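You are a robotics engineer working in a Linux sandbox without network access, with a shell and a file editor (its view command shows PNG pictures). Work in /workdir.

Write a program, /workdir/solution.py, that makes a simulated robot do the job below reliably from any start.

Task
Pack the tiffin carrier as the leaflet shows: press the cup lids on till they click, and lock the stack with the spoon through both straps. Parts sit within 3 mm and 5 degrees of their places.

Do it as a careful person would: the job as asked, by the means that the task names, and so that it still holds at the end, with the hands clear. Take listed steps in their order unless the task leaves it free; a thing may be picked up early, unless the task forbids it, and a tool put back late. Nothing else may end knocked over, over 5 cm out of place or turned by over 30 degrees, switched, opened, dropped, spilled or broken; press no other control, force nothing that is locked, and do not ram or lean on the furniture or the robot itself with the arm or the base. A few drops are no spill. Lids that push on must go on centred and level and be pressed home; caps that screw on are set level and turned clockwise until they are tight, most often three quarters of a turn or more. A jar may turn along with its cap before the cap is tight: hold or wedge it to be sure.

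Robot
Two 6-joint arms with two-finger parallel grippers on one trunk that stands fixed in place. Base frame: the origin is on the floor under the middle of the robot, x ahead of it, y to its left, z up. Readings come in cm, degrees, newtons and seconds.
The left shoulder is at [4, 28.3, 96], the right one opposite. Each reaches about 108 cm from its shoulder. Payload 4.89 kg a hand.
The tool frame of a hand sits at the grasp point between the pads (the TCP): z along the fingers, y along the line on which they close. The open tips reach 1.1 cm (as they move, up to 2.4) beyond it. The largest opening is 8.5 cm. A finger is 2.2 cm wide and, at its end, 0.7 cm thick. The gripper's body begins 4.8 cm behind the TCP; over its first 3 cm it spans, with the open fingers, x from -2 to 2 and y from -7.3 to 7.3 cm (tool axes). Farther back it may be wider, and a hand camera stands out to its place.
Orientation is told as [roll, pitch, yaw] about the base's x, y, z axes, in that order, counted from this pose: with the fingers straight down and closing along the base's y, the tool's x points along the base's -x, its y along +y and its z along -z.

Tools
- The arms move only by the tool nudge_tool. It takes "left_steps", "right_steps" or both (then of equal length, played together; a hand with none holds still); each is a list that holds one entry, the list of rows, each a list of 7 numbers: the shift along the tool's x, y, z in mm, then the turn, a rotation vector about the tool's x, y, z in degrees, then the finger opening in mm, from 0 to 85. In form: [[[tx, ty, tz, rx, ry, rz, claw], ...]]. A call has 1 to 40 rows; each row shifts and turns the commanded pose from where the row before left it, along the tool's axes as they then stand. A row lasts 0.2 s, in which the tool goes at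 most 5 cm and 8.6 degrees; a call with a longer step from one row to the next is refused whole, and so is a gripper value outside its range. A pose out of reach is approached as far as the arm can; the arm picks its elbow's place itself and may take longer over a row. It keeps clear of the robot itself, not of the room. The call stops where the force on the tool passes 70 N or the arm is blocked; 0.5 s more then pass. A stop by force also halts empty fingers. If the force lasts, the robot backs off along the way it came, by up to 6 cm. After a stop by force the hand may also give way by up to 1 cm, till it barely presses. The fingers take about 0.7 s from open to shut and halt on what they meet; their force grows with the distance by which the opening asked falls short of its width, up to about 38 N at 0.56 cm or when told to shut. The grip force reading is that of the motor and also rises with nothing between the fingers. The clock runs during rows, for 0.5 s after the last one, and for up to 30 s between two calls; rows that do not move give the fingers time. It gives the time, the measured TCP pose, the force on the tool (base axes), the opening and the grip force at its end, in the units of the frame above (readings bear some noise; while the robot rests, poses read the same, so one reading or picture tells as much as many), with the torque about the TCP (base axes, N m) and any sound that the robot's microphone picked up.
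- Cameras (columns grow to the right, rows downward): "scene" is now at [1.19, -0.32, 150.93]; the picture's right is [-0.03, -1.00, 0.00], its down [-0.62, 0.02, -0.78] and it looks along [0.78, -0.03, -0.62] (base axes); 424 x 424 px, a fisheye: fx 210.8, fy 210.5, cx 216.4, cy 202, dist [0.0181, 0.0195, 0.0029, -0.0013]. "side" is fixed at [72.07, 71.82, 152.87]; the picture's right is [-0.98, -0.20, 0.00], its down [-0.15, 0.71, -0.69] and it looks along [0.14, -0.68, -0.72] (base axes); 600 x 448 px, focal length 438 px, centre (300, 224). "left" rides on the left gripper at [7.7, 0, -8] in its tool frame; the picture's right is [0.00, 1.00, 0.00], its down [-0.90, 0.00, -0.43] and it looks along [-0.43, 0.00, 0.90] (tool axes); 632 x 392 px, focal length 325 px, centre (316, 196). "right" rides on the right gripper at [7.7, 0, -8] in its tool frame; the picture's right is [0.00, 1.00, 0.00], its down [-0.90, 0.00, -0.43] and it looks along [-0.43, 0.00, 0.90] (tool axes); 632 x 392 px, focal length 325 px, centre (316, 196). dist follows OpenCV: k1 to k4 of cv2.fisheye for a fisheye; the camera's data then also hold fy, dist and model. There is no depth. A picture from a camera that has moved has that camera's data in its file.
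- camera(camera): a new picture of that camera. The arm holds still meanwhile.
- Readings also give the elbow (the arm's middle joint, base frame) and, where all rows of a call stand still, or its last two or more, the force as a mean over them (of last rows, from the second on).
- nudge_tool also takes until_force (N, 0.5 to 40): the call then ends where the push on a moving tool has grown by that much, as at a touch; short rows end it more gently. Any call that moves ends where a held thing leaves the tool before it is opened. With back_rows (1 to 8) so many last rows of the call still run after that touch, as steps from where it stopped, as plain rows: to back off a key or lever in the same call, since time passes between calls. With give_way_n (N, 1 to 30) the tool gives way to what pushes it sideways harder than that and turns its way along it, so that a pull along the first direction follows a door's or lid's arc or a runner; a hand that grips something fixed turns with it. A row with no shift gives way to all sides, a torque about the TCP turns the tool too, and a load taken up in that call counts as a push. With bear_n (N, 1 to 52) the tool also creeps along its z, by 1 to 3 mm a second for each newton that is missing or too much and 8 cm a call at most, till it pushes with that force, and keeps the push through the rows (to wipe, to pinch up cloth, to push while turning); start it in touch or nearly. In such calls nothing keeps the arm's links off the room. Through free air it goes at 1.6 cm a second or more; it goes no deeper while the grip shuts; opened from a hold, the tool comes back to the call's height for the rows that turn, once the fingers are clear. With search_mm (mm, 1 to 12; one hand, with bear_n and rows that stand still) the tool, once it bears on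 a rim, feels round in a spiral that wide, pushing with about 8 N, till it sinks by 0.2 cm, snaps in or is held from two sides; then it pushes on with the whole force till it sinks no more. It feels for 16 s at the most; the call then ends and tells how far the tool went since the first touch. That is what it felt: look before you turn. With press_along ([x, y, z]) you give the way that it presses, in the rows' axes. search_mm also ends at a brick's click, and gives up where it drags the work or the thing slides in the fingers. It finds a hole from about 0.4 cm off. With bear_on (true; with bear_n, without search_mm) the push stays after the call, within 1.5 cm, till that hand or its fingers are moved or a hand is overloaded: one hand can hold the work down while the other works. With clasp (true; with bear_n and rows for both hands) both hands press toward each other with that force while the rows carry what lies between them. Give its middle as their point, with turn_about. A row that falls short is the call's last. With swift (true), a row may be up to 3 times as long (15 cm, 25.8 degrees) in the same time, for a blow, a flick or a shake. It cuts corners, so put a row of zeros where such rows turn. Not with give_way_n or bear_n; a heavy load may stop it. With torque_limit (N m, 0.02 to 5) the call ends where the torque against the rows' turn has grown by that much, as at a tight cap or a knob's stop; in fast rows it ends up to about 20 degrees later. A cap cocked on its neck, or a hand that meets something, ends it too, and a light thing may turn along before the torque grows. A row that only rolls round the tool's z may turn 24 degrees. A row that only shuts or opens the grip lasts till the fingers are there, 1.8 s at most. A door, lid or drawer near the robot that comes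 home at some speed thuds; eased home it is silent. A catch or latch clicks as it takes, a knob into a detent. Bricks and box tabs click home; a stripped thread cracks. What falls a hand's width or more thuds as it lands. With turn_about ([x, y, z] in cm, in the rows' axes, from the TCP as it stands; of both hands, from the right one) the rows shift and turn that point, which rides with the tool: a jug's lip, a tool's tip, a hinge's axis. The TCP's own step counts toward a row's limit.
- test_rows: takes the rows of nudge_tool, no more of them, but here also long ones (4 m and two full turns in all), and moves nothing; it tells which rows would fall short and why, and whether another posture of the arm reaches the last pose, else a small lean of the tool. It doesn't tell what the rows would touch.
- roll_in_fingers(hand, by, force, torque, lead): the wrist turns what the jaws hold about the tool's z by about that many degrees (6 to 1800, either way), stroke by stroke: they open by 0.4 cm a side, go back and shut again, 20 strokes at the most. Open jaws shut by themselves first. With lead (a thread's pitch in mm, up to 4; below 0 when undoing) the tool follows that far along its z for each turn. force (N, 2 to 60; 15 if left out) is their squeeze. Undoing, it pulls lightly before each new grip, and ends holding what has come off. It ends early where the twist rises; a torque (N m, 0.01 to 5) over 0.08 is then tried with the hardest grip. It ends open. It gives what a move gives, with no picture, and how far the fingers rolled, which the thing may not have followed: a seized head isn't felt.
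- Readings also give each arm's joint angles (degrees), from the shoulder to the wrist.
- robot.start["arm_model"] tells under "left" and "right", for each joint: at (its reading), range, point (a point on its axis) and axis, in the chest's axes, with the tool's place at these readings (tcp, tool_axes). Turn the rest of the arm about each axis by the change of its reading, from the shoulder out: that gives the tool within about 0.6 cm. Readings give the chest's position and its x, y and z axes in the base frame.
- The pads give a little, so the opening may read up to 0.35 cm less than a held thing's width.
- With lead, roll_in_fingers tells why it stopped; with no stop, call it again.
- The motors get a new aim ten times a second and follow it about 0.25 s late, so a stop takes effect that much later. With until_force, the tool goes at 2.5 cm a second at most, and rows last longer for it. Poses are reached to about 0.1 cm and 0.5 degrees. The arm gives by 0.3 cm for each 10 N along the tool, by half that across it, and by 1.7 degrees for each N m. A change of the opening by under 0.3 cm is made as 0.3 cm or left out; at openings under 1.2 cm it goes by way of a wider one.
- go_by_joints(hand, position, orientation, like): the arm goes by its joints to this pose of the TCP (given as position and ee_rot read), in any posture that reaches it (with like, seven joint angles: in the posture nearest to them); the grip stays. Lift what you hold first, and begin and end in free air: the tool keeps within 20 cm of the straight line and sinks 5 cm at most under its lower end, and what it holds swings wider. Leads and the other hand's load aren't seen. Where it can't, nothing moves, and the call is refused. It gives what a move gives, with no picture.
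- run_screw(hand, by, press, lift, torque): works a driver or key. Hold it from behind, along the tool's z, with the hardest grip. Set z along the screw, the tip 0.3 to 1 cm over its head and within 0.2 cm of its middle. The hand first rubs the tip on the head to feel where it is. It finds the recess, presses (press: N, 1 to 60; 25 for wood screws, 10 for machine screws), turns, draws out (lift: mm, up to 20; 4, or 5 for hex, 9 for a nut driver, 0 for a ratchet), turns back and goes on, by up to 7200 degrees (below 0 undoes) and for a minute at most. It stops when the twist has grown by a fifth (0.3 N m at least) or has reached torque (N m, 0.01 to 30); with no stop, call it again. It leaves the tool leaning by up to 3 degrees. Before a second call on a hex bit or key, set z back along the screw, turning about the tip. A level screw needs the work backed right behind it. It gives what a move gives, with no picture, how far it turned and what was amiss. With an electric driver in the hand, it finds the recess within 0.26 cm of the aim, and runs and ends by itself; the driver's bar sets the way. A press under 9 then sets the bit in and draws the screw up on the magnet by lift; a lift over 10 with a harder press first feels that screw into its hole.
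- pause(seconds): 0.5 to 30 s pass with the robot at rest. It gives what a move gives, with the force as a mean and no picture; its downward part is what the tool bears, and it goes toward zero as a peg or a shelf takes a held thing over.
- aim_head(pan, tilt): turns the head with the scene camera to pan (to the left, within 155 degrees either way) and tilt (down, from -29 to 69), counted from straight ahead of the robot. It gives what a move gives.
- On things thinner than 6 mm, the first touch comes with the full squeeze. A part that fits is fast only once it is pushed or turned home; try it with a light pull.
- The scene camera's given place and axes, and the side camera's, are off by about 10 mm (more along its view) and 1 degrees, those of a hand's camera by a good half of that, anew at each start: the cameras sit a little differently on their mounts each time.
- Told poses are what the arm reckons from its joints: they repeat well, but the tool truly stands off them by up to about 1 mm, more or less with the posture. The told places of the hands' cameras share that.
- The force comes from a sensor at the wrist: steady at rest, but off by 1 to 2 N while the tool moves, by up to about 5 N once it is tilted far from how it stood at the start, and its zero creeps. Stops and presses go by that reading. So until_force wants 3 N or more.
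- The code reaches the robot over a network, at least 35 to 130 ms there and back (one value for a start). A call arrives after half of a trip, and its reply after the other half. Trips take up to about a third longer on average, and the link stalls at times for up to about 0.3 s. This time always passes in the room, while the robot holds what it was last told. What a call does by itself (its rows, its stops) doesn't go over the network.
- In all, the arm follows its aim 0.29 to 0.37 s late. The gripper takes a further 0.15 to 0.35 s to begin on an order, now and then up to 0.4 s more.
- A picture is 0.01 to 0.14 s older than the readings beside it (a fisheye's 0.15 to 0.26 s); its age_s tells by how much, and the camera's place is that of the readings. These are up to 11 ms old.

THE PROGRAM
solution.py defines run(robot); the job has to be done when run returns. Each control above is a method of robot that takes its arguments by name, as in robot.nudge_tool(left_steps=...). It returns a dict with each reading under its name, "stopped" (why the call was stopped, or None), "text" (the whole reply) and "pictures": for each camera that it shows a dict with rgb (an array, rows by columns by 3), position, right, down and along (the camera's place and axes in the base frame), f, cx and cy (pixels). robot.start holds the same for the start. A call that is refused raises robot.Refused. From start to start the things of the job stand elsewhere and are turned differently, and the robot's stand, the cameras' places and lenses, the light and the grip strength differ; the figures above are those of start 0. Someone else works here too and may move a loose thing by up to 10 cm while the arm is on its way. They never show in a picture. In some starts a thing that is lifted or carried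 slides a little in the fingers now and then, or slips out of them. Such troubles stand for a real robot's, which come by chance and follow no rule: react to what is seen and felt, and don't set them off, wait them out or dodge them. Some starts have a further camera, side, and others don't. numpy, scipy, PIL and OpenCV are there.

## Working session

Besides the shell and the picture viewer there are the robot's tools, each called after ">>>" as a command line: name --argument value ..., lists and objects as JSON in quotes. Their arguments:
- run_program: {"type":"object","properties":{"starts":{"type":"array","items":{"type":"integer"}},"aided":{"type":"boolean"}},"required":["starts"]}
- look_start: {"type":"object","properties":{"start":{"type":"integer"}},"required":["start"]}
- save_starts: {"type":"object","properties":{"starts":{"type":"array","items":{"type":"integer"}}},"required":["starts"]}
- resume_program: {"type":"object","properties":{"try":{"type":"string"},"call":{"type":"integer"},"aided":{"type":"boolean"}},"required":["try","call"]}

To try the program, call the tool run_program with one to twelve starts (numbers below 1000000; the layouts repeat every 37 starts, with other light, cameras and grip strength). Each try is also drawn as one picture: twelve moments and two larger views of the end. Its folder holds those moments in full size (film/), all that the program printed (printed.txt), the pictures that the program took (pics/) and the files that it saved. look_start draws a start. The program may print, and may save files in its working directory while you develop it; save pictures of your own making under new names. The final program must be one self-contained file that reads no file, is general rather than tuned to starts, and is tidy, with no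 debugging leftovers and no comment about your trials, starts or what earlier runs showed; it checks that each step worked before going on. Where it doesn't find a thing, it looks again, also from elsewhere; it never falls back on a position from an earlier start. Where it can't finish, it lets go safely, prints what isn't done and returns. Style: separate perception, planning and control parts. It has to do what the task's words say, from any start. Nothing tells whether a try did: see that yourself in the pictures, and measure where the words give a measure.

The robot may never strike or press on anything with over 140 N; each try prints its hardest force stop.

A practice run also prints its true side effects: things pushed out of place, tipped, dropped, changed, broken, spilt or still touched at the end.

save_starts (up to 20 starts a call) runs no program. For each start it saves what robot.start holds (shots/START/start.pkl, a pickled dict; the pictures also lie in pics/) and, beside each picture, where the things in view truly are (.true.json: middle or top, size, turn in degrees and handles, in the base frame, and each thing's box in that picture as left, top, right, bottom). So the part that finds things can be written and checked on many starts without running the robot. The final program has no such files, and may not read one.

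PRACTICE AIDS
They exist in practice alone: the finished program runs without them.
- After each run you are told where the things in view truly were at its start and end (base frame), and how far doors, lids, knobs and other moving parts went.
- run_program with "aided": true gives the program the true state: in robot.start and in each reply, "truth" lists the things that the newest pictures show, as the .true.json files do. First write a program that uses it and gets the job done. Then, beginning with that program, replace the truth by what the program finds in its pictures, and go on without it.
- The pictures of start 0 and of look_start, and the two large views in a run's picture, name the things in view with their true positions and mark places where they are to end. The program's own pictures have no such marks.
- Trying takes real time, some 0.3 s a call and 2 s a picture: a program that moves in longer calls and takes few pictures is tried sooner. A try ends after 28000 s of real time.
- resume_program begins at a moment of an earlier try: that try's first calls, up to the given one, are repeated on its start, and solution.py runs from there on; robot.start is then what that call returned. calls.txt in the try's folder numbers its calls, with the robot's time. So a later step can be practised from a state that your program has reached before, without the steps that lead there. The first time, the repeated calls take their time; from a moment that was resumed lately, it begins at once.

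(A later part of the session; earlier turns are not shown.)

View /tmp/m3.png

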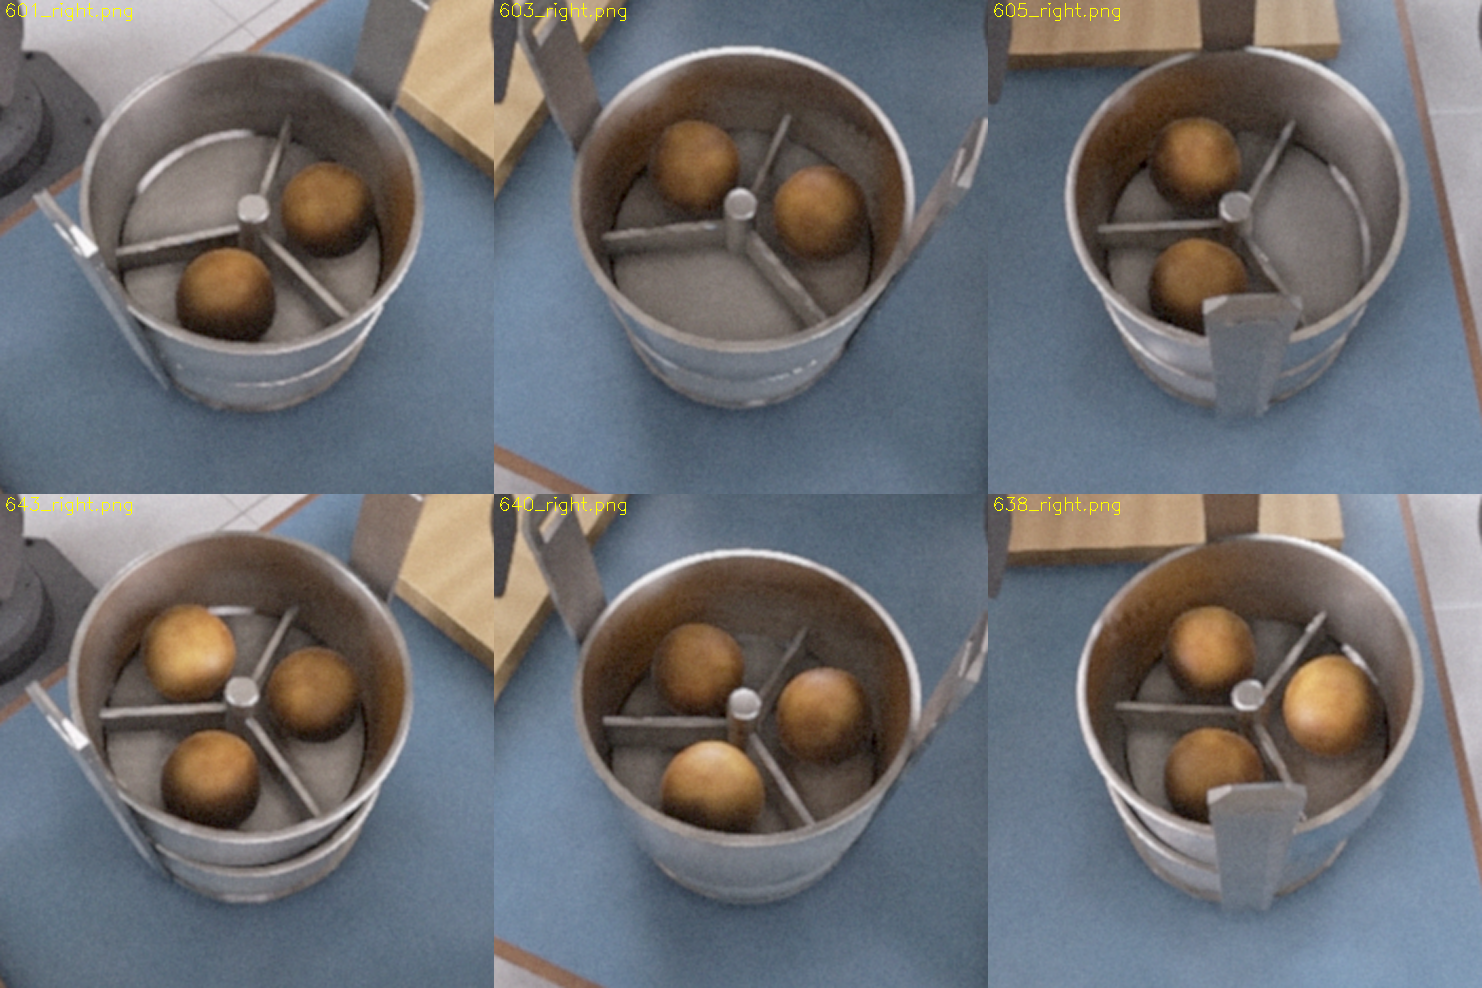

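View /tmp/m4.png

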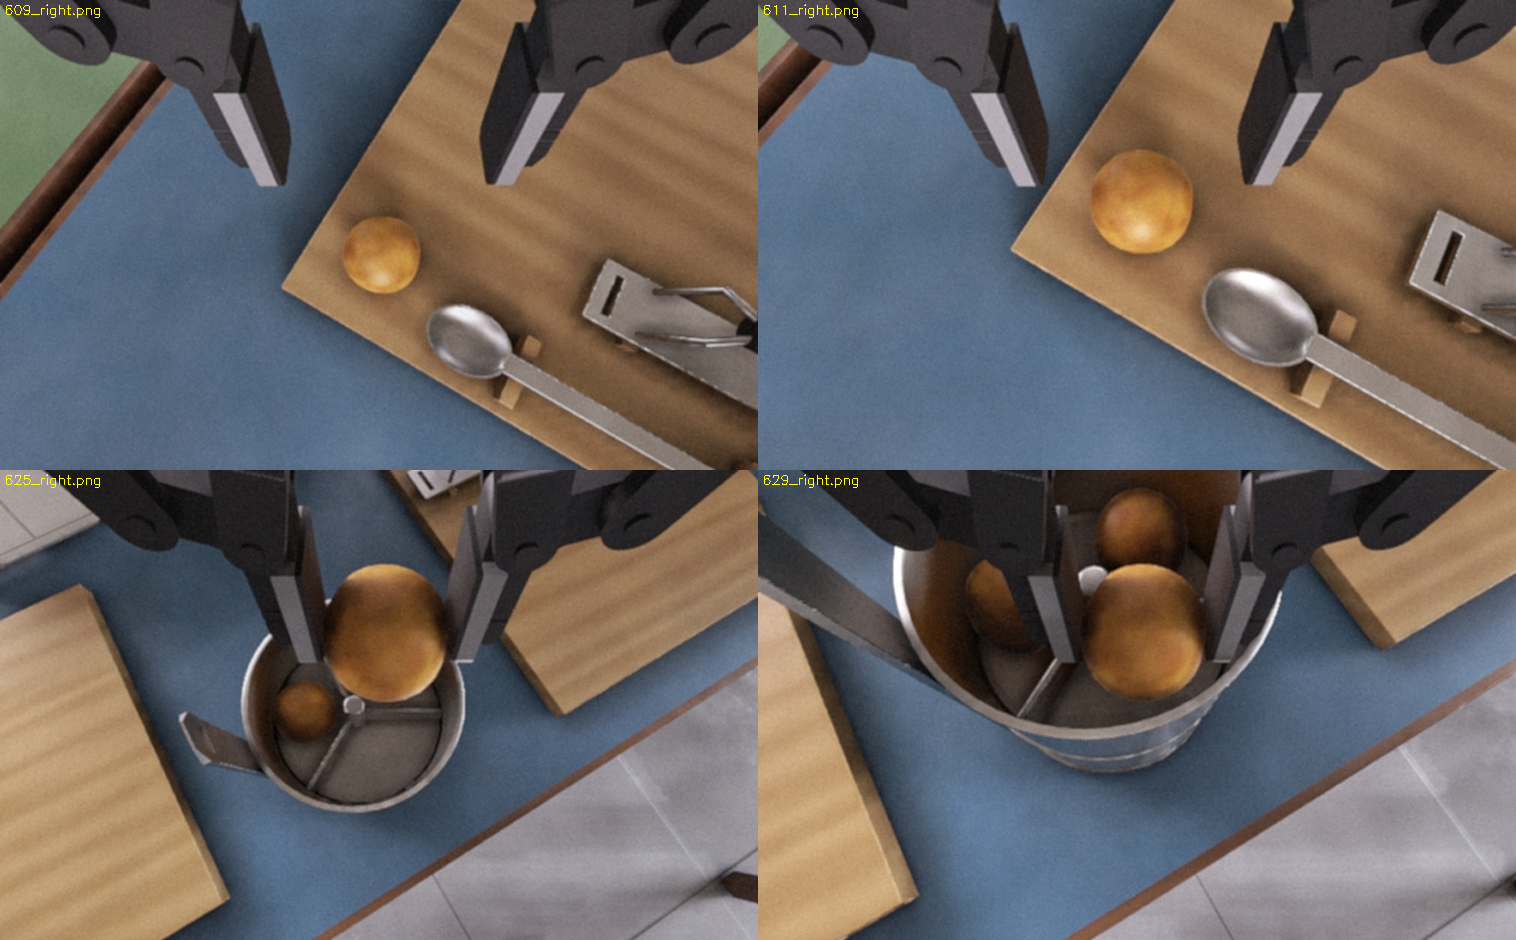

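```bash
cd /workdir; cat src/p4_planning.py
```

```text
# ======================================================================================
# Planning
# ======================================================================================

@dataclass(eq=False)
class Step:
    """A step of the leaflet. The seat is in the frame's axes, whose x runs through both straps."""
    name: str
    shape: Shape
    seat: np.ndarray
    colour: int = 0  # of a cup: its rank among the three, from green over yellow to red
    cup: "Step" = None  # of a lid: the cup that it closes


def around(radius, angle, height):
    return pose(radius * heading(angle) + height * UP)


FOOTING = Step("frame", FRAME, pose())
CUPS = [Step(f"{name} relish", CUP, around(3.1, angle, 0.95), colour)
        for name, angle, colour in (("green", 90, 0), ("red", 210, 2), ("yellow", 330, 1))]
LIDS = [Step(f"lid of the {cup.name}", LID, cup.seat @ LID_SEAT, cup=cup) for cup in CUPS]
DUMPLINGS = [Step(f"dumpling {n + 1}", DUMPLING, around(3.3, 30 + 120 * n, 6.55)) for n in range(3)]
CROWN = Step("handle", HANDLE, pose(16.55 * UP))
LOCK = Step("spoon", SPOON, pose([2.2, 0, 16.93]))
TIERS = [[FOOTING, Step("first deep tin", DEEP_TIN, pose(0.45 * UP))],
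         [*CUPS, *LIDS],
         [Step("second deep tin", DEEP_TIN, pose(5.95 * UP))],
         [Step("divider", DIVIDER, pose(6.45 * UP)), *DUMPLINGS],
         [Step("flatbread tin", BREAD_TIN, pose(11.45 * UP))],
         [Step("cover", COVER, pose(14.55 * UP))],
         [CROWN],
         [LOCK]]
STEPS = [step for tier in TIERS for step in tier]
SMALL_PARTS = [*[CUP, LID, DUMPLING] * 3, DIVIDER, HANDLE, SPOON]
TINS = [DEEP_TIN, DEEP_TIN, BREAD_TIN, COVER]


@dataclass
class Grip:
    """How a kind of part is held."""
    tips: tuple  # where the fingertips go, in the part's frame
    width: float  # of what lies between the pads
    opening: float  # of the fingers on their way to the part
    release: float  # and on their way from it
    leans: tuple  # of the hand, about the line on which the fingers close
    sways: tuple = (0,)  # of the hand, out of that line
    yaws: tuple = (0,)
    spins: tuple = tuple(range(0, 360, 10))  # turns about the part's axis that give as good a hold
    alongs: tuple = (0,)  # by which it may be held farther along its x if it is only to be shifted
    near: float = 3.5  # the length of the last stretch, which runs along the part's axis
    depth: float = 0.0  # by which the fingers reach past the point given for their tips

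    def styles(self, offset=0):
        """The tool's poses in the part's frame, before any spin."""
        for yaw, sway, lean in itertools.product(self.yaws, self.sways, self.leans):
            tips = np.add(self.tips, offset) + 0.6 * abs(np.sin(np.radians(lean))) * UP
            axes = turned(X, sway) @ turned(Y, lean) @ pose(axes=FINGERS_DOWN)
            yield level_pose(tips, yaw) @ axes @ pose((self.depth - fingertip(self.width)) * UP)


def either_way(*angles):
    return tuple(sorted({sign * angle for angle in angles for sign in (1, -1)}))


def wall_grip(tin, depth):
    return Grip((5.93, 0, tin.height - depth / 2), 0.4, 2.6, 1.6, either_way(0, 12, 24, 36), yaws=(90, 270),
                depth=depth / 2)


GRIPS = {
    FRAME: Grip((6.4, 0, 16), 0.3, 3.0, 2.5, either_way(0, 15, 30), yaws=(90, 270), spins=(0, 180)),
    DEEP_TIN: wall_grip(DEEP_TIN, 2.5), BREAD_TIN: wall_grip(BREAD_TIN, 1.5), COVER: wall_grip(COVER, 1.0),
    CUP: Grip((0, 0, 1.75), 4.7, 6.4, 5.2, either_way(0, 8, 14, 28, 42), spins=tuple(range(0, 360, 5))),
    LID: Grip((0, 0, 1.05), 1.4, 3.4, 2.1, either_way(0, 8, 14, 28, 40)),
    CLOSED_CUP: Grip((0, 0, 3.6), 1.4, 2.4, 2.1, either_way(0, 8, 14)),
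    DIVIDER: Grip((0, 0, 2.25), 1.25, 3.2, 2.0, either_way(0, 10, 20, 32, 45), near=6.5),
    DUMPLING: Grip((0, 0, 0.98), 3.7, 5.8, 4.3, either_way(0, 3, 12, 16, 30)),
    HANDLE: Grip((0, 0, 3.7), 1.6, 3.6, 3.0, either_way(0, 20), either_way(0, 12, 24, 36), spins=(0, 180)),
    SPOON: Grip((3.75, 0, -0.3), 1.0, 2.0, 2.0, (-22,), either_way(0, 5, 10, 15, 20), yaws=(180,), spins=(0,),
                alongs=(0, -3.5, -7)),
    THREADED_SPOON: Grip((BOWL - 0.1, 0, -1.0), 3.15, 4.8, 4.4, (-26,), either_way(0, 4), yaws=(180,), spins=(0,)),
    LYING_CUP: Grip((0.5, 0, 2.35), 4.7, 6.4, 5.8, either_way(0, 35, 45, 55), yaws=(0, 180), spins=(0,), depth=1),
    UPTURNED_CUP: Grip((0, 0, 1.6), 4.7, 6.4, 5.8, either_way(0, 35, 45, 55), depth=1),
    UPTURNED_LID: Grip((0, 0, 1.55), 4.9, 6.4, 6.4, either_way(0, 25, 48, 55, 62, 75), depth=1),
    **dict.fromkeys(ROLLED.values(), Grip((0, 0, 1.7), 3.7, 5.8, 4.6, either_way(0, 19, 37, 52, 64), yaws=(0, 180),
                                          spins=(0,), depth=0.8)),
    LYING_HANDLE: Grip((2.0, 0, 1.4), 1.6, 2.8, 3.4, (0,), either_way(0, 12, 24), (90, 270), (0,), depth=0.5),
}
# The turns about its y that bring a fallen part nearer to upright, the best first. It drops the rest of the way.
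RIGHTING = {LYING_CUP: [-90], UPTURNED_CUP: either_way(90), UPTURNED_LID: [140, -140, 120, -120, 108, -108],
            LYING_HANDLE: [-92, -80, -68],
            **{shape: [rest - tilt for rest in (0, *ROLLED) if rest < tilt] for tilt, shape in ROLLED.items()}}


@dataclass
class Seating:
    """How a kind of part is brought down on its seat."""
    offsets: list  # in the frame's axes, tried in turn while it comes to rest too high
    too_high: float = 0.45
    rim: float = 0.0  # the height over its seat at which it may catch on the way


CROSS = [(0, 0), (0, 0.15), (0, -0.15), (0.15, 0), (-0.15, 0)]
SEATINGS = {
    **dict.fromkeys(TINS, Seating(CROSS, 0.3)), LID: Seating(CROSS),
    DIVIDER: Seating([(0, 0), *(r * heading(a)[:2] for r in (0.16, 0.3) for a in (30, 150, 270))], rim=5.5),
    HANDLE: Seating([(x, y) for y in (0, 0.25, -0.25) for x in (0, 0.1, -0.1, 0.2, -0.2)], rim=1.95),
}

# How far short of its seat the spoon is with its tip clear of the carrier, with its tip in the far strap,
# and when fingers on its stem are sure to have met the near strap.
LINED_UP, THROUGH, PAST_TOUCH = 17.5, 2.0, 1.0
# The offsets of its tip, to the side and upward, that are tried in turn where it butts.
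AIMS = [(aside, up) for aside in (0, 0.4, -0.4) for up in (0, 0.2, -0.2, 0.4, -0.4, 0.6, -0.6)]
WINDOW_PLAY = 0.15  # by which the stem is over its seat when it is in the middle of a strap's window

WORKING_REACH = 84.0  # from the nearer arm's base to a carrier that a hand can still get into
TIGHT, AMPLE, TRANSIT = -0.1, 1.2, 2.5  # clearances: the least, enough for work, enough for speed


class Scene:
    """Where everything is."""

    def __init__(self, boards):
        self.boards = boards
        self.loose = []
        self.stack = None  # the frame, with the tins that are in it
        self.packed = {}  # the parts that lie open in the stack, by their step
        self.done = []  # the steps whose parts are covered or fixed for good
        self.askew = []  # those of them whose parts couldn't be brought within the tolerance
        self.felt = []  # points at which the fingers have met something unseen on their way to a part

    @property
    def table(self):
        """A pose on the table top, midway between the boards, with y from the right one to the left."""
        right, left = (board.place for board in self.boards)
        return level_pose((right + left) / 2, bearing(left - right) - 90)

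    @property
    def site(self):
        """The best pose for the frame: at the front of the gap, with its straps to the left and the right."""
        return self.table @ level_pose(-9 * X, -90)

    @property
    def overhead(self):
        """The height above which the carrier isn't met, wherever it stands."""
        return TABLE_HEIGHT + max(FRAME.height, self.stack.shape.height if self.stack else 0) + 1.5

    @property
    def leaflet(self):
        """It stands behind the boards, and behind whatever lies loose."""
        depths = [apply(inverse(self.table), part.place)[0] + 1.5 for part in self.loose]
        return Part(LEAFLET, self.table @ pose(max([BOARD_SIZE / 2, *depths]) * X))

    def parts(self, without=None):
        everything = [*self.loose, *filter(None, [self.stack]), *self.packed.values()]
        return [part for part in everything if part is not without]

    def shape_for(self, step):
        return CLOSED_CUP if any(other.cup is step for other in self.done) else step.shape

    def waiting(self):
        """The steps whose parts aren't in the stack."""
        return [step for step in STEPS if step not in self.done and step not in self.packed]

    def missing(self):
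        """The shapes of the parts that should be lying about but haven't been found."""
        shapes = [self.shape_for(step) for step in self.waiting()]
        for part in self.loose:
            shapes.remove(part.shape.kind)
        return shapes

    def candidates(self, step):
        """The parts that will do for a step, the most convenient first."""
        if step in self.packed:
            return [self.packed[step]]
        parts = [part for part in self.loose if part.shape is self.shape_for(step)]
        if self.shape_for(step) is CUP:
            rank = sum(other.shape is CUP and other.colour < step.colour for other in self.waiting())
            return [sorted(parts, key=lambda cup: cup.redness)[min(rank, len(parts) - 1)]]
        return sorted(parts, key=lambda part: (tilt_of(part.pose) > 8, apply(inverse(self.table), part.place)[0]))

    def neighbours(self, part):
        """The upright parts that lie close to this one, the nearest first."""
        gaps = {other: norm(other.surface[:, None] - part.surface[::3]).min()
                for other in self.loose if other is not part and other.shape not in RIGHTING}
        return [other for other in sorted(gaps, key=gaps.get) if gaps[other] < 5]

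    def adopt(self, part):
        """Count a loose part as packed if it lies over a seat that is meant for it. Tells whether it does."""
        for step in self.waiting():
            if part.shape is not self.shape_for(step) or step.shape in (LID, DUMPLING):
                continue
            if part in self.candidates(step) and norm((part.place - place_of(self.seat_of(step)))[:2]) < 2.5:
                self.remove(part)
                self.packed[step] = part
                return True
        return False

    def seat_of(self, step):
        if step.cup:
            return aligned(self.packed[step.cup].pose, UP) @ LID_SEAT
        return self.stack.pose @ step.seat

    def finish(self, tier):
        """From now on the tier's tin or handle counts as a part of the stack; the rest gets covered."""
        for step, part in self.packed.items():
            if misfit(part, self.seat_of(step)) > 1:
                self.askew.append(step)
            if step.shape.radius > 6:
                self.stack.shape = joined("stack", self.stack.shape, step.shape, step.seat, period=180,
                                          rests=[0], doubts=FRAME.doubts, least_score=FRAME.least_score)
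        self.done += [step for step in tier if step not in self.done]
        self.packed = {}

    def remove(self, part):
        self.loose = [other for other in self.loose if other is not part]
        self.packed = {step: other for step, other in self.packed.items() if other is not part}

    def move_stack(self, seen):
        """Stand the stack where it was seen, the same way round as before, with what lies in it."""
        old, yaw = self.stack.pose, yaw_of(self.stack.pose)
        self.stack.pose = level_pose([*seen.place[:2], TABLE_HEIGHT], yaw + wrapped(yaw_of(seen.pose) - yaw, 180))
        for part in self.packed.values():
            part.pose = self.stack.pose @ inverse(old) @ part.pose

    def in_stack(self, point):
        return self.stack is not None and norm((point - self.stack.place)[:2]) < 7

    def opening_for(self, part):
        """How wide the fingers are on their way to a part. There is little room in the stack."""
        grip = GRIPS[part.shape]
        return grip.release + 0.3 if self.in_stack(part.place) else grip.opening

    def rest_heights(self, part):
        """The heights at which the part can be taken to lie level if it looks nearly so."""
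        if not self.in_stack(part.place):
            return np.add(TABLE_HEIGHT, part.shape.rests)
        return [self.seat_of(DUMPLINGS[0])[2, 3]] * (part.shape is DUMPLING)

    def ground(self, points):
        """The height of the table or of a board under each point."""
        heights = np.full(len(points), TABLE_HEIGHT)
        for board in self.boards:
            local = apply(inverse(board.pose), points)
            heights += BOARD_THICKNESS * (abs(local[:, :2]) < board.shape.surface[:, :2].max(0)).all(1)
        return heights


class Space:
    """The room that one hand has, with what it holds, among the things of the scene."""

    def __init__(self, scene, side, without=None):
        self.scene, self.side = scene, side
        things = scene.leaflet, *scene.boards, *scene.parts(without)
        self.points = np.vstack([*(thing.surface for thing in things), *scene.felt])

    def clearance(self, tool, width, held=None):
        low, high = hand_boxes(round(width, 1))
        local = apply(inverse(tool), self.points)
        local[:, 1] = abs(local[:, 1])
        near = local[((local > low.min(0) - TRANSIT) & (local < high.max(0) + TRANSIT)).all(1)]
        gaps = [signed_length(np.maximum(low[:, None] - near, near - high[:, None])).min(initial=TRANSIT)]
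        balls = posture(self.side, tool).wrist
        tall = self.points[self.points[:, 2] > balls[:, 2].min() - WRIST_RADIUS - TRANSIT]
        gaps.append(norm(tall - balls[:, None]).min(initial=np.inf) - WRIST_RADIUS)
        outermost = np.vstack([apply(tool, hand_corners(round(width, 1))), balls - WRIST_RADIUS * UP])
        if held:
            carried = tool @ held.pose
            local = apply(inverse(carried), self.points)
            near = local[norm(local - held.shape.height / 2 * UP) < held.shape.size + TRANSIT]
            gaps += [solid.distance(near).min(initial=TRANSIT) for solid in held.shape.solids]
            outermost = np.vstack([outermost, apply(carried, held.shape.surface[::3])])
        return min(*gaps, (outermost[:, 2] - self.scene.ground(outermost)).min())

    def least_clearance(self, corners, width, held=None, spacing=1.5, give_up=-np.inf):
        """The clearance along a path, or minus infinity if the arm can't follow it."""
        least, allowed = np.inf, max(posture(self.side, corners[0]).strain + 0.1, 0)
        for tool in reversed(path_through(self.side, corners, spacing, 4 * spacing)):
            if posture(self.side, tool).strain > allowed:
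                return -np.inf
            least = min(least, self.clearance(tool, width, held))
            if least < give_up:
                break
        return least

    def merit(self, way, width):
        """How good a way to or from a part is: clear of things, and away from the arm's limits."""
        arm = posture(self.side, way[0])
        if arm.strain > -0.3:
            return -np.inf
        clearance = self.least_clearance(way, width, give_up=TIGHT)
        if clearance < TIGHT:
            return -np.inf
        return min(clearance, AMPLE) - 0.1 * (arm.roll / 180) ** 2 - 0.02 * max(0, arm.reach - 75)


def path_through(side, corners, stride, turn):
    """Tool poses along straight legs. The hand turns about the vertical, the way its wrist allows."""
    poses = [corners[0]]
    for A, B in zip(corners, corners[1:]):
        a, b = posture(side, A), posture(side, B)
        *_, z, w = Rotation.from_matrix(B[:3, :3] @ A[:3, :3].T).as_quat()
        expected = (b.swing - a.swing) - (b.roll - a.roll)
        twist = expected + wrapped(2 * np.degrees(np.arctan2(z, w)) - expected)
        untwisted = pose(place_of(B), rotation(-twist * UP) @ B[:3, :3])
        tilting = norm(step_of(inverse(A) @ untwisted)[3:])
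        longest = max(norm(place_of(B) - place_of(A)) / stride, np.hypot(twist, tilting) / turn, 1e-3)
        for share in steps(0, 1, 1 / longest)[1:]:
            T = between(A, untwisted, share)
            poses.append(pose(place_of(T), rotation(share * twist * UP) @ T[:3, :3]))
    return poses


def within_reach(side, tool, spare):
    """The pose, drawn toward the arm's base as far as needed to leave this much reach to spare."""
    inward = unit((ARM_BASE[side] - place_of(tool)) * [1, 1, 0])
    for pull in range(40):
        if posture(side, shifted(tool, pull * inward)).reach < LONGEST_REACH - spare:
            break
    return shifted(tool, pull * inward)


def plan_route(space, start, goal, width, held):
    """Corners of a path that goes up, across at the lowest clear height, and down; or None."""
    ends = [place_of(start)[2], place_of(goal)[2]]
    needed = [min(space.clearance(tool, width, held), AMPLE) - 0.3 for tool in (start, goal)]
    heights = max(ends) + np.arange(0, 30, 2.5)
    for height, spare in [*itertools.product(heights, (0.2, 4, 10)), *itertools.product(heights, [20])]:
        tops = [within_reach(space.side, shifted(tool, (height - z) * UP) if height > z + 1 else tool, spare)
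                for tool, z in zip((start, goal), ends)]
        legs = (tops, TRANSIT - 0.3), ([start, tops[0]], needed[0]), ([tops[1], goal], needed[1])
        if posture(space.side, tops[1]).strain > 0:
            continue
        if all(space.least_clearance(leg, width, held, 2.0, least) >= least for leg, least in legs):
            return [top for top, end in zip(tops, (start, goal)) if not np.allclose(top, end)] + [goal]
    return None


def plan_view(space, target, distance, roll, width, held):
    """A tool pose from which the camera sees the target, from this distance or a little more."""
    outward = bearing(target - ARM_BASE[space.side])
    hand = pose(axes=FINGERS_DOWN)
    hand = turned(UP, posture(space.side, shifted(hand, target)).swing - roll) @ hand
    changes = itertools.product(range(0, 26, 2), range(-30, 60, 3))
    for farther, swing in sorted(changes, key=lambda change: change[0] + 0.4 * abs(change[1])):
        centred = shifted(hand, -apply(hand @ MOUNT, (distance + farther) * UP))
        tool = pose(target) @ turned(heading(outward - 90), swing) @ centred
        lowest = apply(tool, np.vstack([hand_corners(WIDE_OPEN), *([held.surface] if held else [])]))[:, 2].min()
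        arm = posture(space.side, tool)
        if lowest > space.scene.overhead and arm.reach > SHORTEST_REACH + 6 and arm.strain < -0.5:
            if space.clearance(tool, width, held) >= TRANSIT:
                return tool
    return None


def plan_close_view(space, target, side):
    """A tool pose from which the camera sees the target closely and aslant, from this side of it; or None."""
    for lean, distance in itertools.product((20, 10, 0), (16, 20, 24)):
        hand = turned(UP, side) @ turned(Y, -lean) @ pose(axes=FINGERS_DOWN)
        tool = shifted(hand, target - apply(hand @ MOUNT, distance * UP))
        if posture(space.side, tool).strain < -0.5 and space.clearance(tool, WIDE_OPEN) >= TRANSIT:
            return tool
    return None


def way_to(scene, shape, target, grasp):
    """Tool poses for a part at the target pose: in free air, near, and at the part."""
    inside, last = scene.in_stack(place_of(target)), GRIPS[shape].near
    rise = max(scene.overhead - place_of(target)[2], last + 1) if inside else last + 5.5
    axis = target[:3, 2] if tilt_of(target) < 60 and shape.kind is shape and not inside else UP
    if shape is LYING_HANDLE:  # one finger reaches through it
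        axis = -(target @ grasp)[:3, 2]
    near = shifted(target @ grasp, last * axis)
    if inside and shape.radius > 3:
        outer = shifted(near, (rise - last) * UP)
    else:
        outer = near @ pose((last - rise) / max(abs(near[:3, 2] @ axis), 0.5) * UP)
    return [outer, near, target @ grasp]


def threading_pose(seat, held, short, aside, up):
    """The tool's pose with the held spoon this far short of its seat and its tip aimed this far off.

    The spoon swings about the point that lies in the near strap when the tip is at the far one.
    """
    span = 12.8
    swing = pose(axes=rotation(np.degrees([0, up, -aside]) / span))
    return seat @ pose([short + TIP + span, 0, WINDOW_PLAY]) @ swing @ pose(-(TIP + span) * X) @ inverse(held.pose)


@dataclass
class Transfer:
    side: str
    grasp: np.ndarray  # the tool in the part's frame
    turn: float  # of the part on its seat, by which it doesn't look any different
    merit: float


def turns_of(shape):
    return range(0, 360, shape.period) if shape.period else GRIPS[shape].spins


def slant_of(grasp):
    return 180 - tilt_of(grasp)


def joint_merit(take, put, grasp):
    """Of a transfer, given the merits of the ways at its two ends."""
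    return min(take, put) + 0.2 * (take + put) - 0.01 * slant_of(grasp)


def plan_transfer(scene, sides, part, target, turns=None, alongs=(0,)):
    """The best way for one of the arms to take the part and to put it at the target; or None.

    Where there is little room it is held a little higher. A dumpling's top gives a poor hold, which
    serves only to get it out of the stack.
    """
    plans, turns = [], turns or turns_of(part.shape)
    for along, higher in itertools.product(alongs, (0, 0.2, 0.4)):
        if all(plan.merit < 0 for plan in plans):
            plans += transfers(scene, sides, part, target, turns, along * X + higher * UP)
    if not plans and part.shape is DUMPLING and scene.in_stack(part.place):
        plans = transfers(scene, sides, part, target, turns, 1.0 * UP)
    return max(plans, key=lambda plan: plan.merit, default=None)


def transfers(scene, sides, part, target, turns, offset):
    """The better ways that can be gone with the part held this far from where it is held best."""
    grip, plans = GRIPS[part.shape], []
    for side in sorted(sides, key=lambda side: norm(part.place - ARM_BASE[side])):
        space = Space(scene, side, without=part)
        for style in sorted(grip.styles(offset), key=slant_of):
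            def merits(where, width):
                for spin in grip.spins:
                    yield space.merit(way_to(scene, part.shape, where, turned(UP, spin) @ style), width)

            if any(plan.merit > joint_merit(AMPLE, AMPLE, style) for plan in plans):
                break
            ends = (part.pose, scene.opening_for(part)), (target, grip.release)
            if all(any(merit > -np.inf for merit in merits(*end)) for end in ends):
                takes, puts = (dict(zip(grip.spins, merits(*end))) for end in ends)
                for spin, turn in itertools.product(grip.spins, turns):
                    merit = joint_merit(takes[spin], puts.get((spin + turn) % 360, -np.inf), style)
                    plans.append(Transfer(side, turned(UP, spin) @ style, turn, merit - 0.1 * offset[2]))
        if any(plan.merit > 0 for plan in plans):
            break
    return [plan for plan in plans if plan.merit > -np.inf]


def plan_turn(scene, side, held, target):
    """The best turn on its seat for a part that is already held; or None."""
    space, grasp = Space(scene, side, without=held), inverse(held.pose)
    merits = {turn: space.merit(way_to(scene, held.shape, target @ turned(UP, turn), grasp),
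                                GRIPS[held.shape].release) for turn in turns_of(held.shape)}
    return max((turn for turn in merits if merits[turn] > -np.inf), key=merits.get, default=None)


def plan_righting(scene, sides, part):
    """How to take a fallen part and where to let it go, turned toward upright; or None."""
    grip, opening, spots = GRIPS[part.shape], scene.opening_for(part), free_spots(scene, part, part.pose)
    for side in sorted(sides, key=lambda side: norm(part.place - ARM_BASE[side])):
        space = Space(scene, side, without=part)

        def rated(where, grasp, width):
            return space.merit(way_to(scene, part.shape, where, grasp), width)

        def can_carry(grasp, target):
            start, goal = (way_to(scene, part.shape, where, grasp)[1] for where in (part.pose, target))
            return plan_route(space, start, goal, grip.width, replace(part, pose=inverse(grasp))) is not None

        takes = []
        for style in grip.styles():
            grasps = [turned(UP, spin) @ style for spin in grip.spins]
            takes.append((style, *max(((rated(part.pose, grasp, opening), grasp) for grasp in grasps),
                                      key=lambda take: take[0])))
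        for swing in RIGHTING[part.shape]:
            tipped, plans = resting(part.shape, turned(Y, swing)), []
            for spot, (style, take, grasp) in itertools.product(spots, takes):
                if take > 0 and tilt_of(tipped @ style) > 110:
                    for target in (spot @ turned(UP, yaw) @ tipped for yaw in range(0, 360, 30)):
                        put = rated(target, style, grip.release)
                        transfer = Transfer(side, grasp, 0, min(take, put) + 0.2 * (take + put))
                        plans += [(transfer, target @ style @ inverse(grasp))] * bool(put > 0)
            for transfer, target in sorted(plans, key=lambda plan: -plan[0].merit)[:40:4]:
                if can_carry(transfer.grasp, target):
                    return transfer, target
    return None


def reach_to(point):
    return min(norm((point - base)[:2]) for base in ARM_BASE.values())


def free_spots(scene, part, wished):
    """Level poses for the part on even ground, with room round them and near the wished pose."""
    others, farthest = scene.parts(without=part), np.inf
    if part.shape is FRAME:
        farthest = max(WORKING_REACH, reach_to(place_of(scene.site)) + 1)
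    elif scene.stack is None:
        others.append(Part(FRAME, scene.site))
    taken = np.vstack([other.surface[::3, :2] for other in others])
    rim = (part.shape.radius + 1) * heading(np.arange(0, 360, 30))
    ranked = []
    for spot in apply(scene.table, grid(steps(-9, 9, 1), steps(-44, 44, 1), [0]).reshape(-1, 3)):
        ground = scene.ground(spot + rim)
        room = norm(taken - spot[:2]).min(initial=np.inf) - part.shape.radius
        if np.ptp(ground) == 0 and room > 1 and reach_to(spot) < farthest:
            spot[2] = ground[0]
            ranked.append((min(room, 5) - 0.3 * norm((spot - place_of(wished))[:2]), spot))
    ranked.sort(key=lambda entry: -entry[0])
    return [level_pose(spot, yaw_of(wished)) for _, spot in ranked[:60:5]]


def misfit(part, seat):
    """How far a part is off its seat, as a share of what is allowed."""
    error = inverse(seat) @ part.pose
    yaw = abs(wrapped(yaw_of(error), part.shape.period)) if part.shape.period else 0
    raised = abs(apply(error, part.shape.surface) - part.shape.surface)[:, 2].max()
    return max(norm(place_of(error)[:2]) / 0.3, raised / 0.5, tilt_of(error) / 5, yaw / 5)
```

```bash
cd /workdir; cat src/p5_control.py
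```

```text
# ======================================================================================
# Control
# ======================================================================================

MOST_ROWS, STILL = 40, np.zeros(6)


class Setback(Exception):
    """Something went wrong that a fresh look and another try may put right."""


class NoWay(Setback):
    """The arm can't get to where it should go."""


def rows_through(poses):
    """Steps in mm and degrees from pose to pose. The robot works in tenths, so each makes up for the last."""
    rows, reached, units = [], poses[0], np.array([10, 10, 10, 1, 1, 1])
    for goal in poses[1:]:
        rows.append(np.round(units * step_of(inverse(reached) @ goal), 1))
        reached = nudged(reached, rows[-1] / units)
    return rows


class Arm:
    """One arm with its hand and camera. Poses are in the frame in which its pictures are told."""

    def __init__(self, robot, side):
        self.robot, self.side, self.lens = robot, side, Lens()
        self.claw = WIDE_OPEN  # the opening asked for
        self.held = None  # the part between the fingers, with its pose in the tool frame
        self.as_taken = None  # that pose when the fingers closed
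        self.least_width = 0.0  # below which the fingers have lost it
        self.way_out = []  # poses that lead back into free air
        self.bias = np.zeros(3)  # of the tool's reading against the camera's
        self.heard = ""
        self.read(robot.start)

    def read(self, reply):
        def own(name):
            return reply[f"{self.side}_{name}"]

        axes = Rotation.from_euler("xyz", own("ee_rot"), degrees=True).as_matrix() @ FINGERS_DOWN
        self.pose, self.width = pose(own("position") - self.bias, axes), own("gripper_width")
        self.force = np.array(reply.get(f"{self.side}_mean force", own("wrist_force")))
        self.grip_force = own("grip_force")
        self.heard += str(reply.get("heard", ""))

    @property
    def place(self):
        return place_of(self.pose)

    def short_of(self, seat):
        """How far the held part is out along the seat's x."""
        return place_of(inverse(seat) @ self.pose @ self.held.pose)[0]

    def slide(self):
        """How far the held part has slid at the fingertips since they closed on it."""
        tips = fingertip(self.width) * UP
        return norm(apply(self.held.pose @ inverse(self.as_taken), tips) - tips)

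    def look(self):
        """A new view, in which the held part is measured too."""
        picture = self.robot.camera(camera=self.side)["pictures"][self.side]
        self.lens.note(picture, shifted(self.pose, self.bias))
        view = View(picture, self.lens, self.width)
        self.bias += self.place - place_of(view.tool)
        self.pose = view.tool
        if self.held:
            view.held = seen_in_hand(self.held, view)
            self.held.pose = inverse(view.tool) @ view.held.pose
            if self.held.shape.kind is DUMPLING and view.held.score < 0.35 and self.grip_is_slack(0.2):
                self.lose()
        return view

    def grip_is_slack(self, least):
        forces = []
        for _ in range(5):
            self.wait(1)
            forces.append(self.grip_force)
        return np.mean(forces) < least

    def lose(self):
        name, self.held = self.held.shape.name, None
        raise Setback(f"the {name} slipped out of the fingers")

    def send(self, rows, **options):
        """Run rows of six numbers at the present opening. Gives the reason if they were cut short."""
        rows = [[*map(float, row), 10.0 * self.claw] for row in rows]
        try:
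            reply = self.robot.nudge_tool(**{f"{self.side}_steps": [rows]}, **options)
        except self.robot.Refused as refusal:
            raise NoWay(f"a move was refused ({refusal})") from refusal
        self.read(reply)
        if self.held and self.width < self.least_width:
            self.lose()
        return reply["stopped"] or ""

    def go(self, corners, stride, turn, **options):
        """Go along straight legs. Tells whether a touch ended it.

        Whether a held part is lost is judged by the opening and the pictures, not by the robot's report.
        """
        for corner in corners:
            for _ in range(10):
                rows = rows_through(path_through(self.side, [self.pose, corner], stride, turn))
                stop = self.send([*rows, STILL, STILL][:MOST_ROWS], **options)
                if (stop or len(rows) <= MOST_ROWS) and "left the tool" not in stop:
                    break
            if stop:
                return True
        return False

    def move(self, corners):
        """Go briskly through free air."""
        if self.go(corners, 3.0 if self.held else 4.5, 8.3) or norm(self.place - place_of(corners[-1])) > 1:
            raise NoWay("the arm was held up on its way")

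    def feel(self, corners, force, stride):
        """Go slowly, up to a touch with this force. Tells whether there was one."""
        return self.go(corners, stride, 4 * stride + 1, until_force=force)

    def creep(self, corners, force=6.0):
        """Go slowly where there is little room and nothing should be touched."""
        if self.feel(corners, force, 0.5):
            raise Setback("the hand touched something")

    def wait(self, rows=3):
        self.send([STILL] * rows)

    def set_claw(self, opening):
        if opening != self.claw:
            self.claw = opening
            self.wait(1)

    def close_firmly(self, width):
        """Shut the fingers. Tells whether they have halted on something of this width."""
        self.set_claw(0.0)
        for _ in range(4):
            self.wait(2)
            if abs(self.width - width) < 0.27:
                return True
        return False

    def close_softly(self, width):
        """Close the fingers by degrees till they just press on a soft part. Tells whether they do."""
        for opening in width - 0.07 * np.arange(7):
            if self.claw > opening + 1.1:
                self.set_claw(opening + 0.75)
            self.set_claw(opening + 0.35)
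            self.set_claw(opening)
            if not self.grip_is_slack(0.5):
                return True
        return False

    def take_hold(self, part, grasp):
        """Close the fingers and check that the part is between them."""
        opening, soft = self.claw, part.shape.kind is DUMPLING
        if not (self.close_softly if soft else self.close_firmly)(GRIPS[part.shape].width):
            self.set_claw(opening)
            raise Setback(f"the fingers didn't close on the {part.shape.name}")
        self.as_taken, self.least_width = inverse(grasp), 0.0 if soft else self.width - 0.2
        self.held = replace(part, pose=self.as_taken)

    def let_go(self):
        """Gives the part that was held, at the pose where it was let go."""
        part, self.held = replace(self.held, pose=self.pose @ self.held.pose), None
        self.set_claw(GRIPS[part.shape].release)
        self.wait(2)
        return part

    def lower(self, goal, rim=0.0):
        """Feel the held part down, with care at the height of a rim that it may catch on.

        Tells how far above the goal it came to rest.
        """
        def height():
            return self.place[2] - place_of(goal)[2]

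        quick, slow, free = (5.0, 0.4), (4.0, 0.08), self.force[2]
        stages = [(height(), *quick), *([(rim + 0.4, *quick), (rim - 0.5, *slow)] if rim else []), (0.9, *quick),
                  (0.0, 3.0, 0.08) if self.held.shape.kind is DUMPLING else (-0.5, *slow)]
        for level, force, stride in stages:
            if level <= height():
                if self.feel([shifted(goal, level * UP)], force, stride) or self.force[2] > free + 2.5:
                    break
        return height()

    def press_till_snap(self):
        """Push straight down, harder each time. Tells whether a snap was heard."""
        for force in (22.0, 28.0, 34.0):
            self.feel([shifted(self.pose, -1.9 * UP)], force, 0.05)
            if "snap" in self.heard:
                return True
        return False

    def withdraw(self):
        """Back out into free air the way the hand came."""
        while self.way_out:
            if place_of(self.way_out[0])[2] > self.place[2] - 0.5:
                self.creep(self.way_out[:1], force=9.0)
            self.way_out.pop(0)
```

```bash
cd /workdir/runs/082_start214; sed -n 535,600p calls.txt | tr '\n' ';'; echo; ls film; cat pics/629_right.json; cat pics/625_right.json; grep -c camera calls.txt; ls pics/*.png | wc -l; cat /workdir/dev/resume.sh; cat /workdir/dev/peek.py | head -40; sed -n 1,384p /workdir/src/p2_models.py | grep -n -A42 "def hand_boxes"
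```

```text
535 1175.5 s nudge_tool;536 1175.6 s camera;537 1176.9 s nudge_tool;538 1179.3 s nudge_tool;539 1182.8 s nudge_tool;540 1183.9 s nudge_tool;541 1184.9 s nudge_tool;542 1187.4 s nudge_tool;543 1192.6 s nudge_tool;544 1195.7 s nudge_tool;545 1195.7 s camera;546 1199.6 s nudge_tool;547 1199.7 s camera;548 1203.6 s nudge_tool;549 1203.6 s camera;550 1210.6 s nudge_tool;551 1212.2 s nudge_tool;552 1212.3 s camera;553 1215.8 s nudge_tool;554 1215.8 s camera;555 1218.5 s nudge_tool;556 1220.0 s nudge_tool;557 1221.4 s nudge_tool;558 1222.9 s nudge_tool;559 1223.4 s nudge_tool;560 1224.3 s nudge_tool;561 1225.1 s nudge_tool;562 1226.0 s nudge_tool;563 1226.8 s nudge_tool;564 1229.3 s nudge_tool;565 1231.6 s nudge_tool;566 1235.6 s nudge_tool;567 1237.3 s nudge_tool;568 1237.3 s camera;569 1238.6 s nudge_tool;570 1247.3 s nudge_tool;571 1248.7 s nudge_tool;572 1248.8 s camera;573 1250.1 s nudge_tool;574 1252.5 s nudge_tool;575 1256.0 s nudge_tool;576 1257.2 s nudge_tool;577 1258.3 s nudge_tool;578 1260.9 s nudge_tool;579 1266.2 s nudge_tool;580 1268.8 s nudge_tool;581 1268.9 s camera;582 1272.8 s nudge_tool;583 1272.9 s camera;584 1276.8 s nudge_tool;585 1276.8 s camera;586 1291.9 s nudge_tool;587 1296.4 s nudge_tool;588 1299.8 s nudge_tool;589 1301.3 s nudge_tool;590 1301.3 s camera;591 1305.2 s nudge_tool;592 1305.3 s camera;593 1309.2 s nudge_tool;594 1310.7 s nudge_tool;595 1311.7 s nudge_tool;596 1315.4 s nudge_tool;597 1319.2 s nudge_tool;598 1320.7 s nudge_tool;599 1320.7 s camera;600 1322.0 s nudge_tool;
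00_0s.png
01_88s.png
02_144s.png
03_311s.png
04_602s.png
05_836s.png
06_1151s.png
07_1418s.png
08_1936s.png
09_2645s.png
10_2938s.png
11_3327s.png
{"position": [67.44, 4.16, 97.13], "right": [0.4919, 0.8706, -0.0019], "down": [0.8466, -0.4779, 0.2343], "along": [0.2031, -0.117, -0.9721], "f": 325.3, "cx": 316.0, "cy": 196.0, "age_s": 0.028}{"position": [69.4, 3.22, 107.1], "right": [0.4997, 0.8663, -0.0015], "down": [0.8423, -0.4854, 0.2345], "along": [0.2025, -0.1185, -0.9722], "f": 325.3, "cx": 316.0, "cy": 196.0, "age_s": 0.027}424
428
#!/bin/bash
# resume.sh "RUN:CALL RUN:CALL ..." [extra dev files]: build with the states that the runs had at those calls
cd /workdir; r=$1; shift 1; ./build.sh trace "$@"
python3 - $r >> solution.py <<'P'
import sys,pickle
D={}
for a in sys.argv[1:]:
    run,c,*c0=a.split(':'); c=int(c); c0=int(c0[0]) if c0 else c; log,S=pickle.load(open(f'/workdir/runs/{run}/log2.pkl','rb'))
    t=[r['time_s'] for _,_,r in log[:c+1] if 'time_s' in r][-1]
    D[float(t)]=[s[1] for s in S if s[0]==c0][-1]
print('_RESUMES='+repr(D))
P
def _peek(j,r,m):
    for p in [p for p in j.scene.loose if p.shape is DUMPLING]:
        arm=j.nearest_arm(p.place); sp=Space(j.scene,arm.side)
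        tools=[t for s in range(0,360,45) if (t:=plan_close_view(sp,p.middle,s)) is not None]
        tools.sort(key=lambda t:posture(arm.side,t).roll)
        _say('PEEK',p.place,len(tools))
        for t in tools:
            with contextlib.suppress(NoWay):
                j.travel(arm,t,WIDE_OPEN); arm.look(); _say('  view',round(180-tilt_of(t)),round(float(norm(apply(t@MOUNT,np.zeros(3))-p.middle))))
    raise Unfinished('dev stop')
_wrap(Job,'take_stock',after=_peek)
330:def hand_boxes(width):
331-    """Low and high corners of boxes round the +y half of the hand, with its camera and wrist."""
332-    body = [((-3, 0, -10), (3, 3.8, -5.2)), ((-3.8, 0, -22), (3.8, 2.2, -9)),
333-            ((-2.2, 0, -22), (2.2, 3.8, -9)), ((-3.1, 0, -22), (3.1, 3.1, -9)),
334-            ((6.6, 0, -12), (9.5, 1.5, -8.8)), ((3, 0, -13.2), (7, 1, -10.5)),
335-            ((-5.5, 0, -12.5), (-3, 1.65, -8.6))]
336-    return np.moveaxis(np.array(finger_boxes(width) + body, float), 1, 0)
337-
338-
339-@functools.cache
340-def hand_corners(width):
341-    half = np.vstack([grid(*zip(low, high)).reshape(-1, 3) for low, high in zip(*hand_boxes(width))])
342-    return np.vstack([half, half * [1, -1, 1]])
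343-
344-
345-@dataclass
346-class Posture:
347-    reach: float  # from the shoulder to the forearm's end
348-    roll: float  # of the last joint
349-    swing: float  # of the first joint
350-    wrist: np.ndarray  # middles of balls that enclose the wrist and the forearm's end
351-
352-    @property
353-    def strain(self):
354-        """By how much the arm is beyond its limits; below zero while it is within them."""
355-        return max(SHORTEST_REACH - self.reach, self.reach - LONGEST_REACH, abs(self.roll) - WIDEST_ROLL)
356-
357-
358-def posture(side, tool):
359-    """How the arm stands, elbow up, with its tool at this pose."""
360-    offset = 13.4 if side == "right" else -13.4
361-    wrist = place_of(tool) - 24.2 * tool[:3, 2]
362-    outward = wrist - ARM_BASE[side]
363-    swing = bearing(outward) - np.degrees(np.arcsin(np.clip(offset / norm(outward[:2]), -1, 1)))
364-    across = heading(swing + 90)
365-    link = unit(np.cross(tool[:3, 2], across))
366-    forearm_end = wrist - 10 * link - offset * across
367-    roll = np.degrees(np.arctan2(tool[:3, 1] @ link, -tool[:3, 0] @ link))
368-    balls = np.array([wrist, wrist - 10 * link, forearm_end])
369-    return Posture(norm(forearm_end - ARM_BASE[side]), roll, swing, balls)
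370-
371-
372-def pad_edges(width):
```

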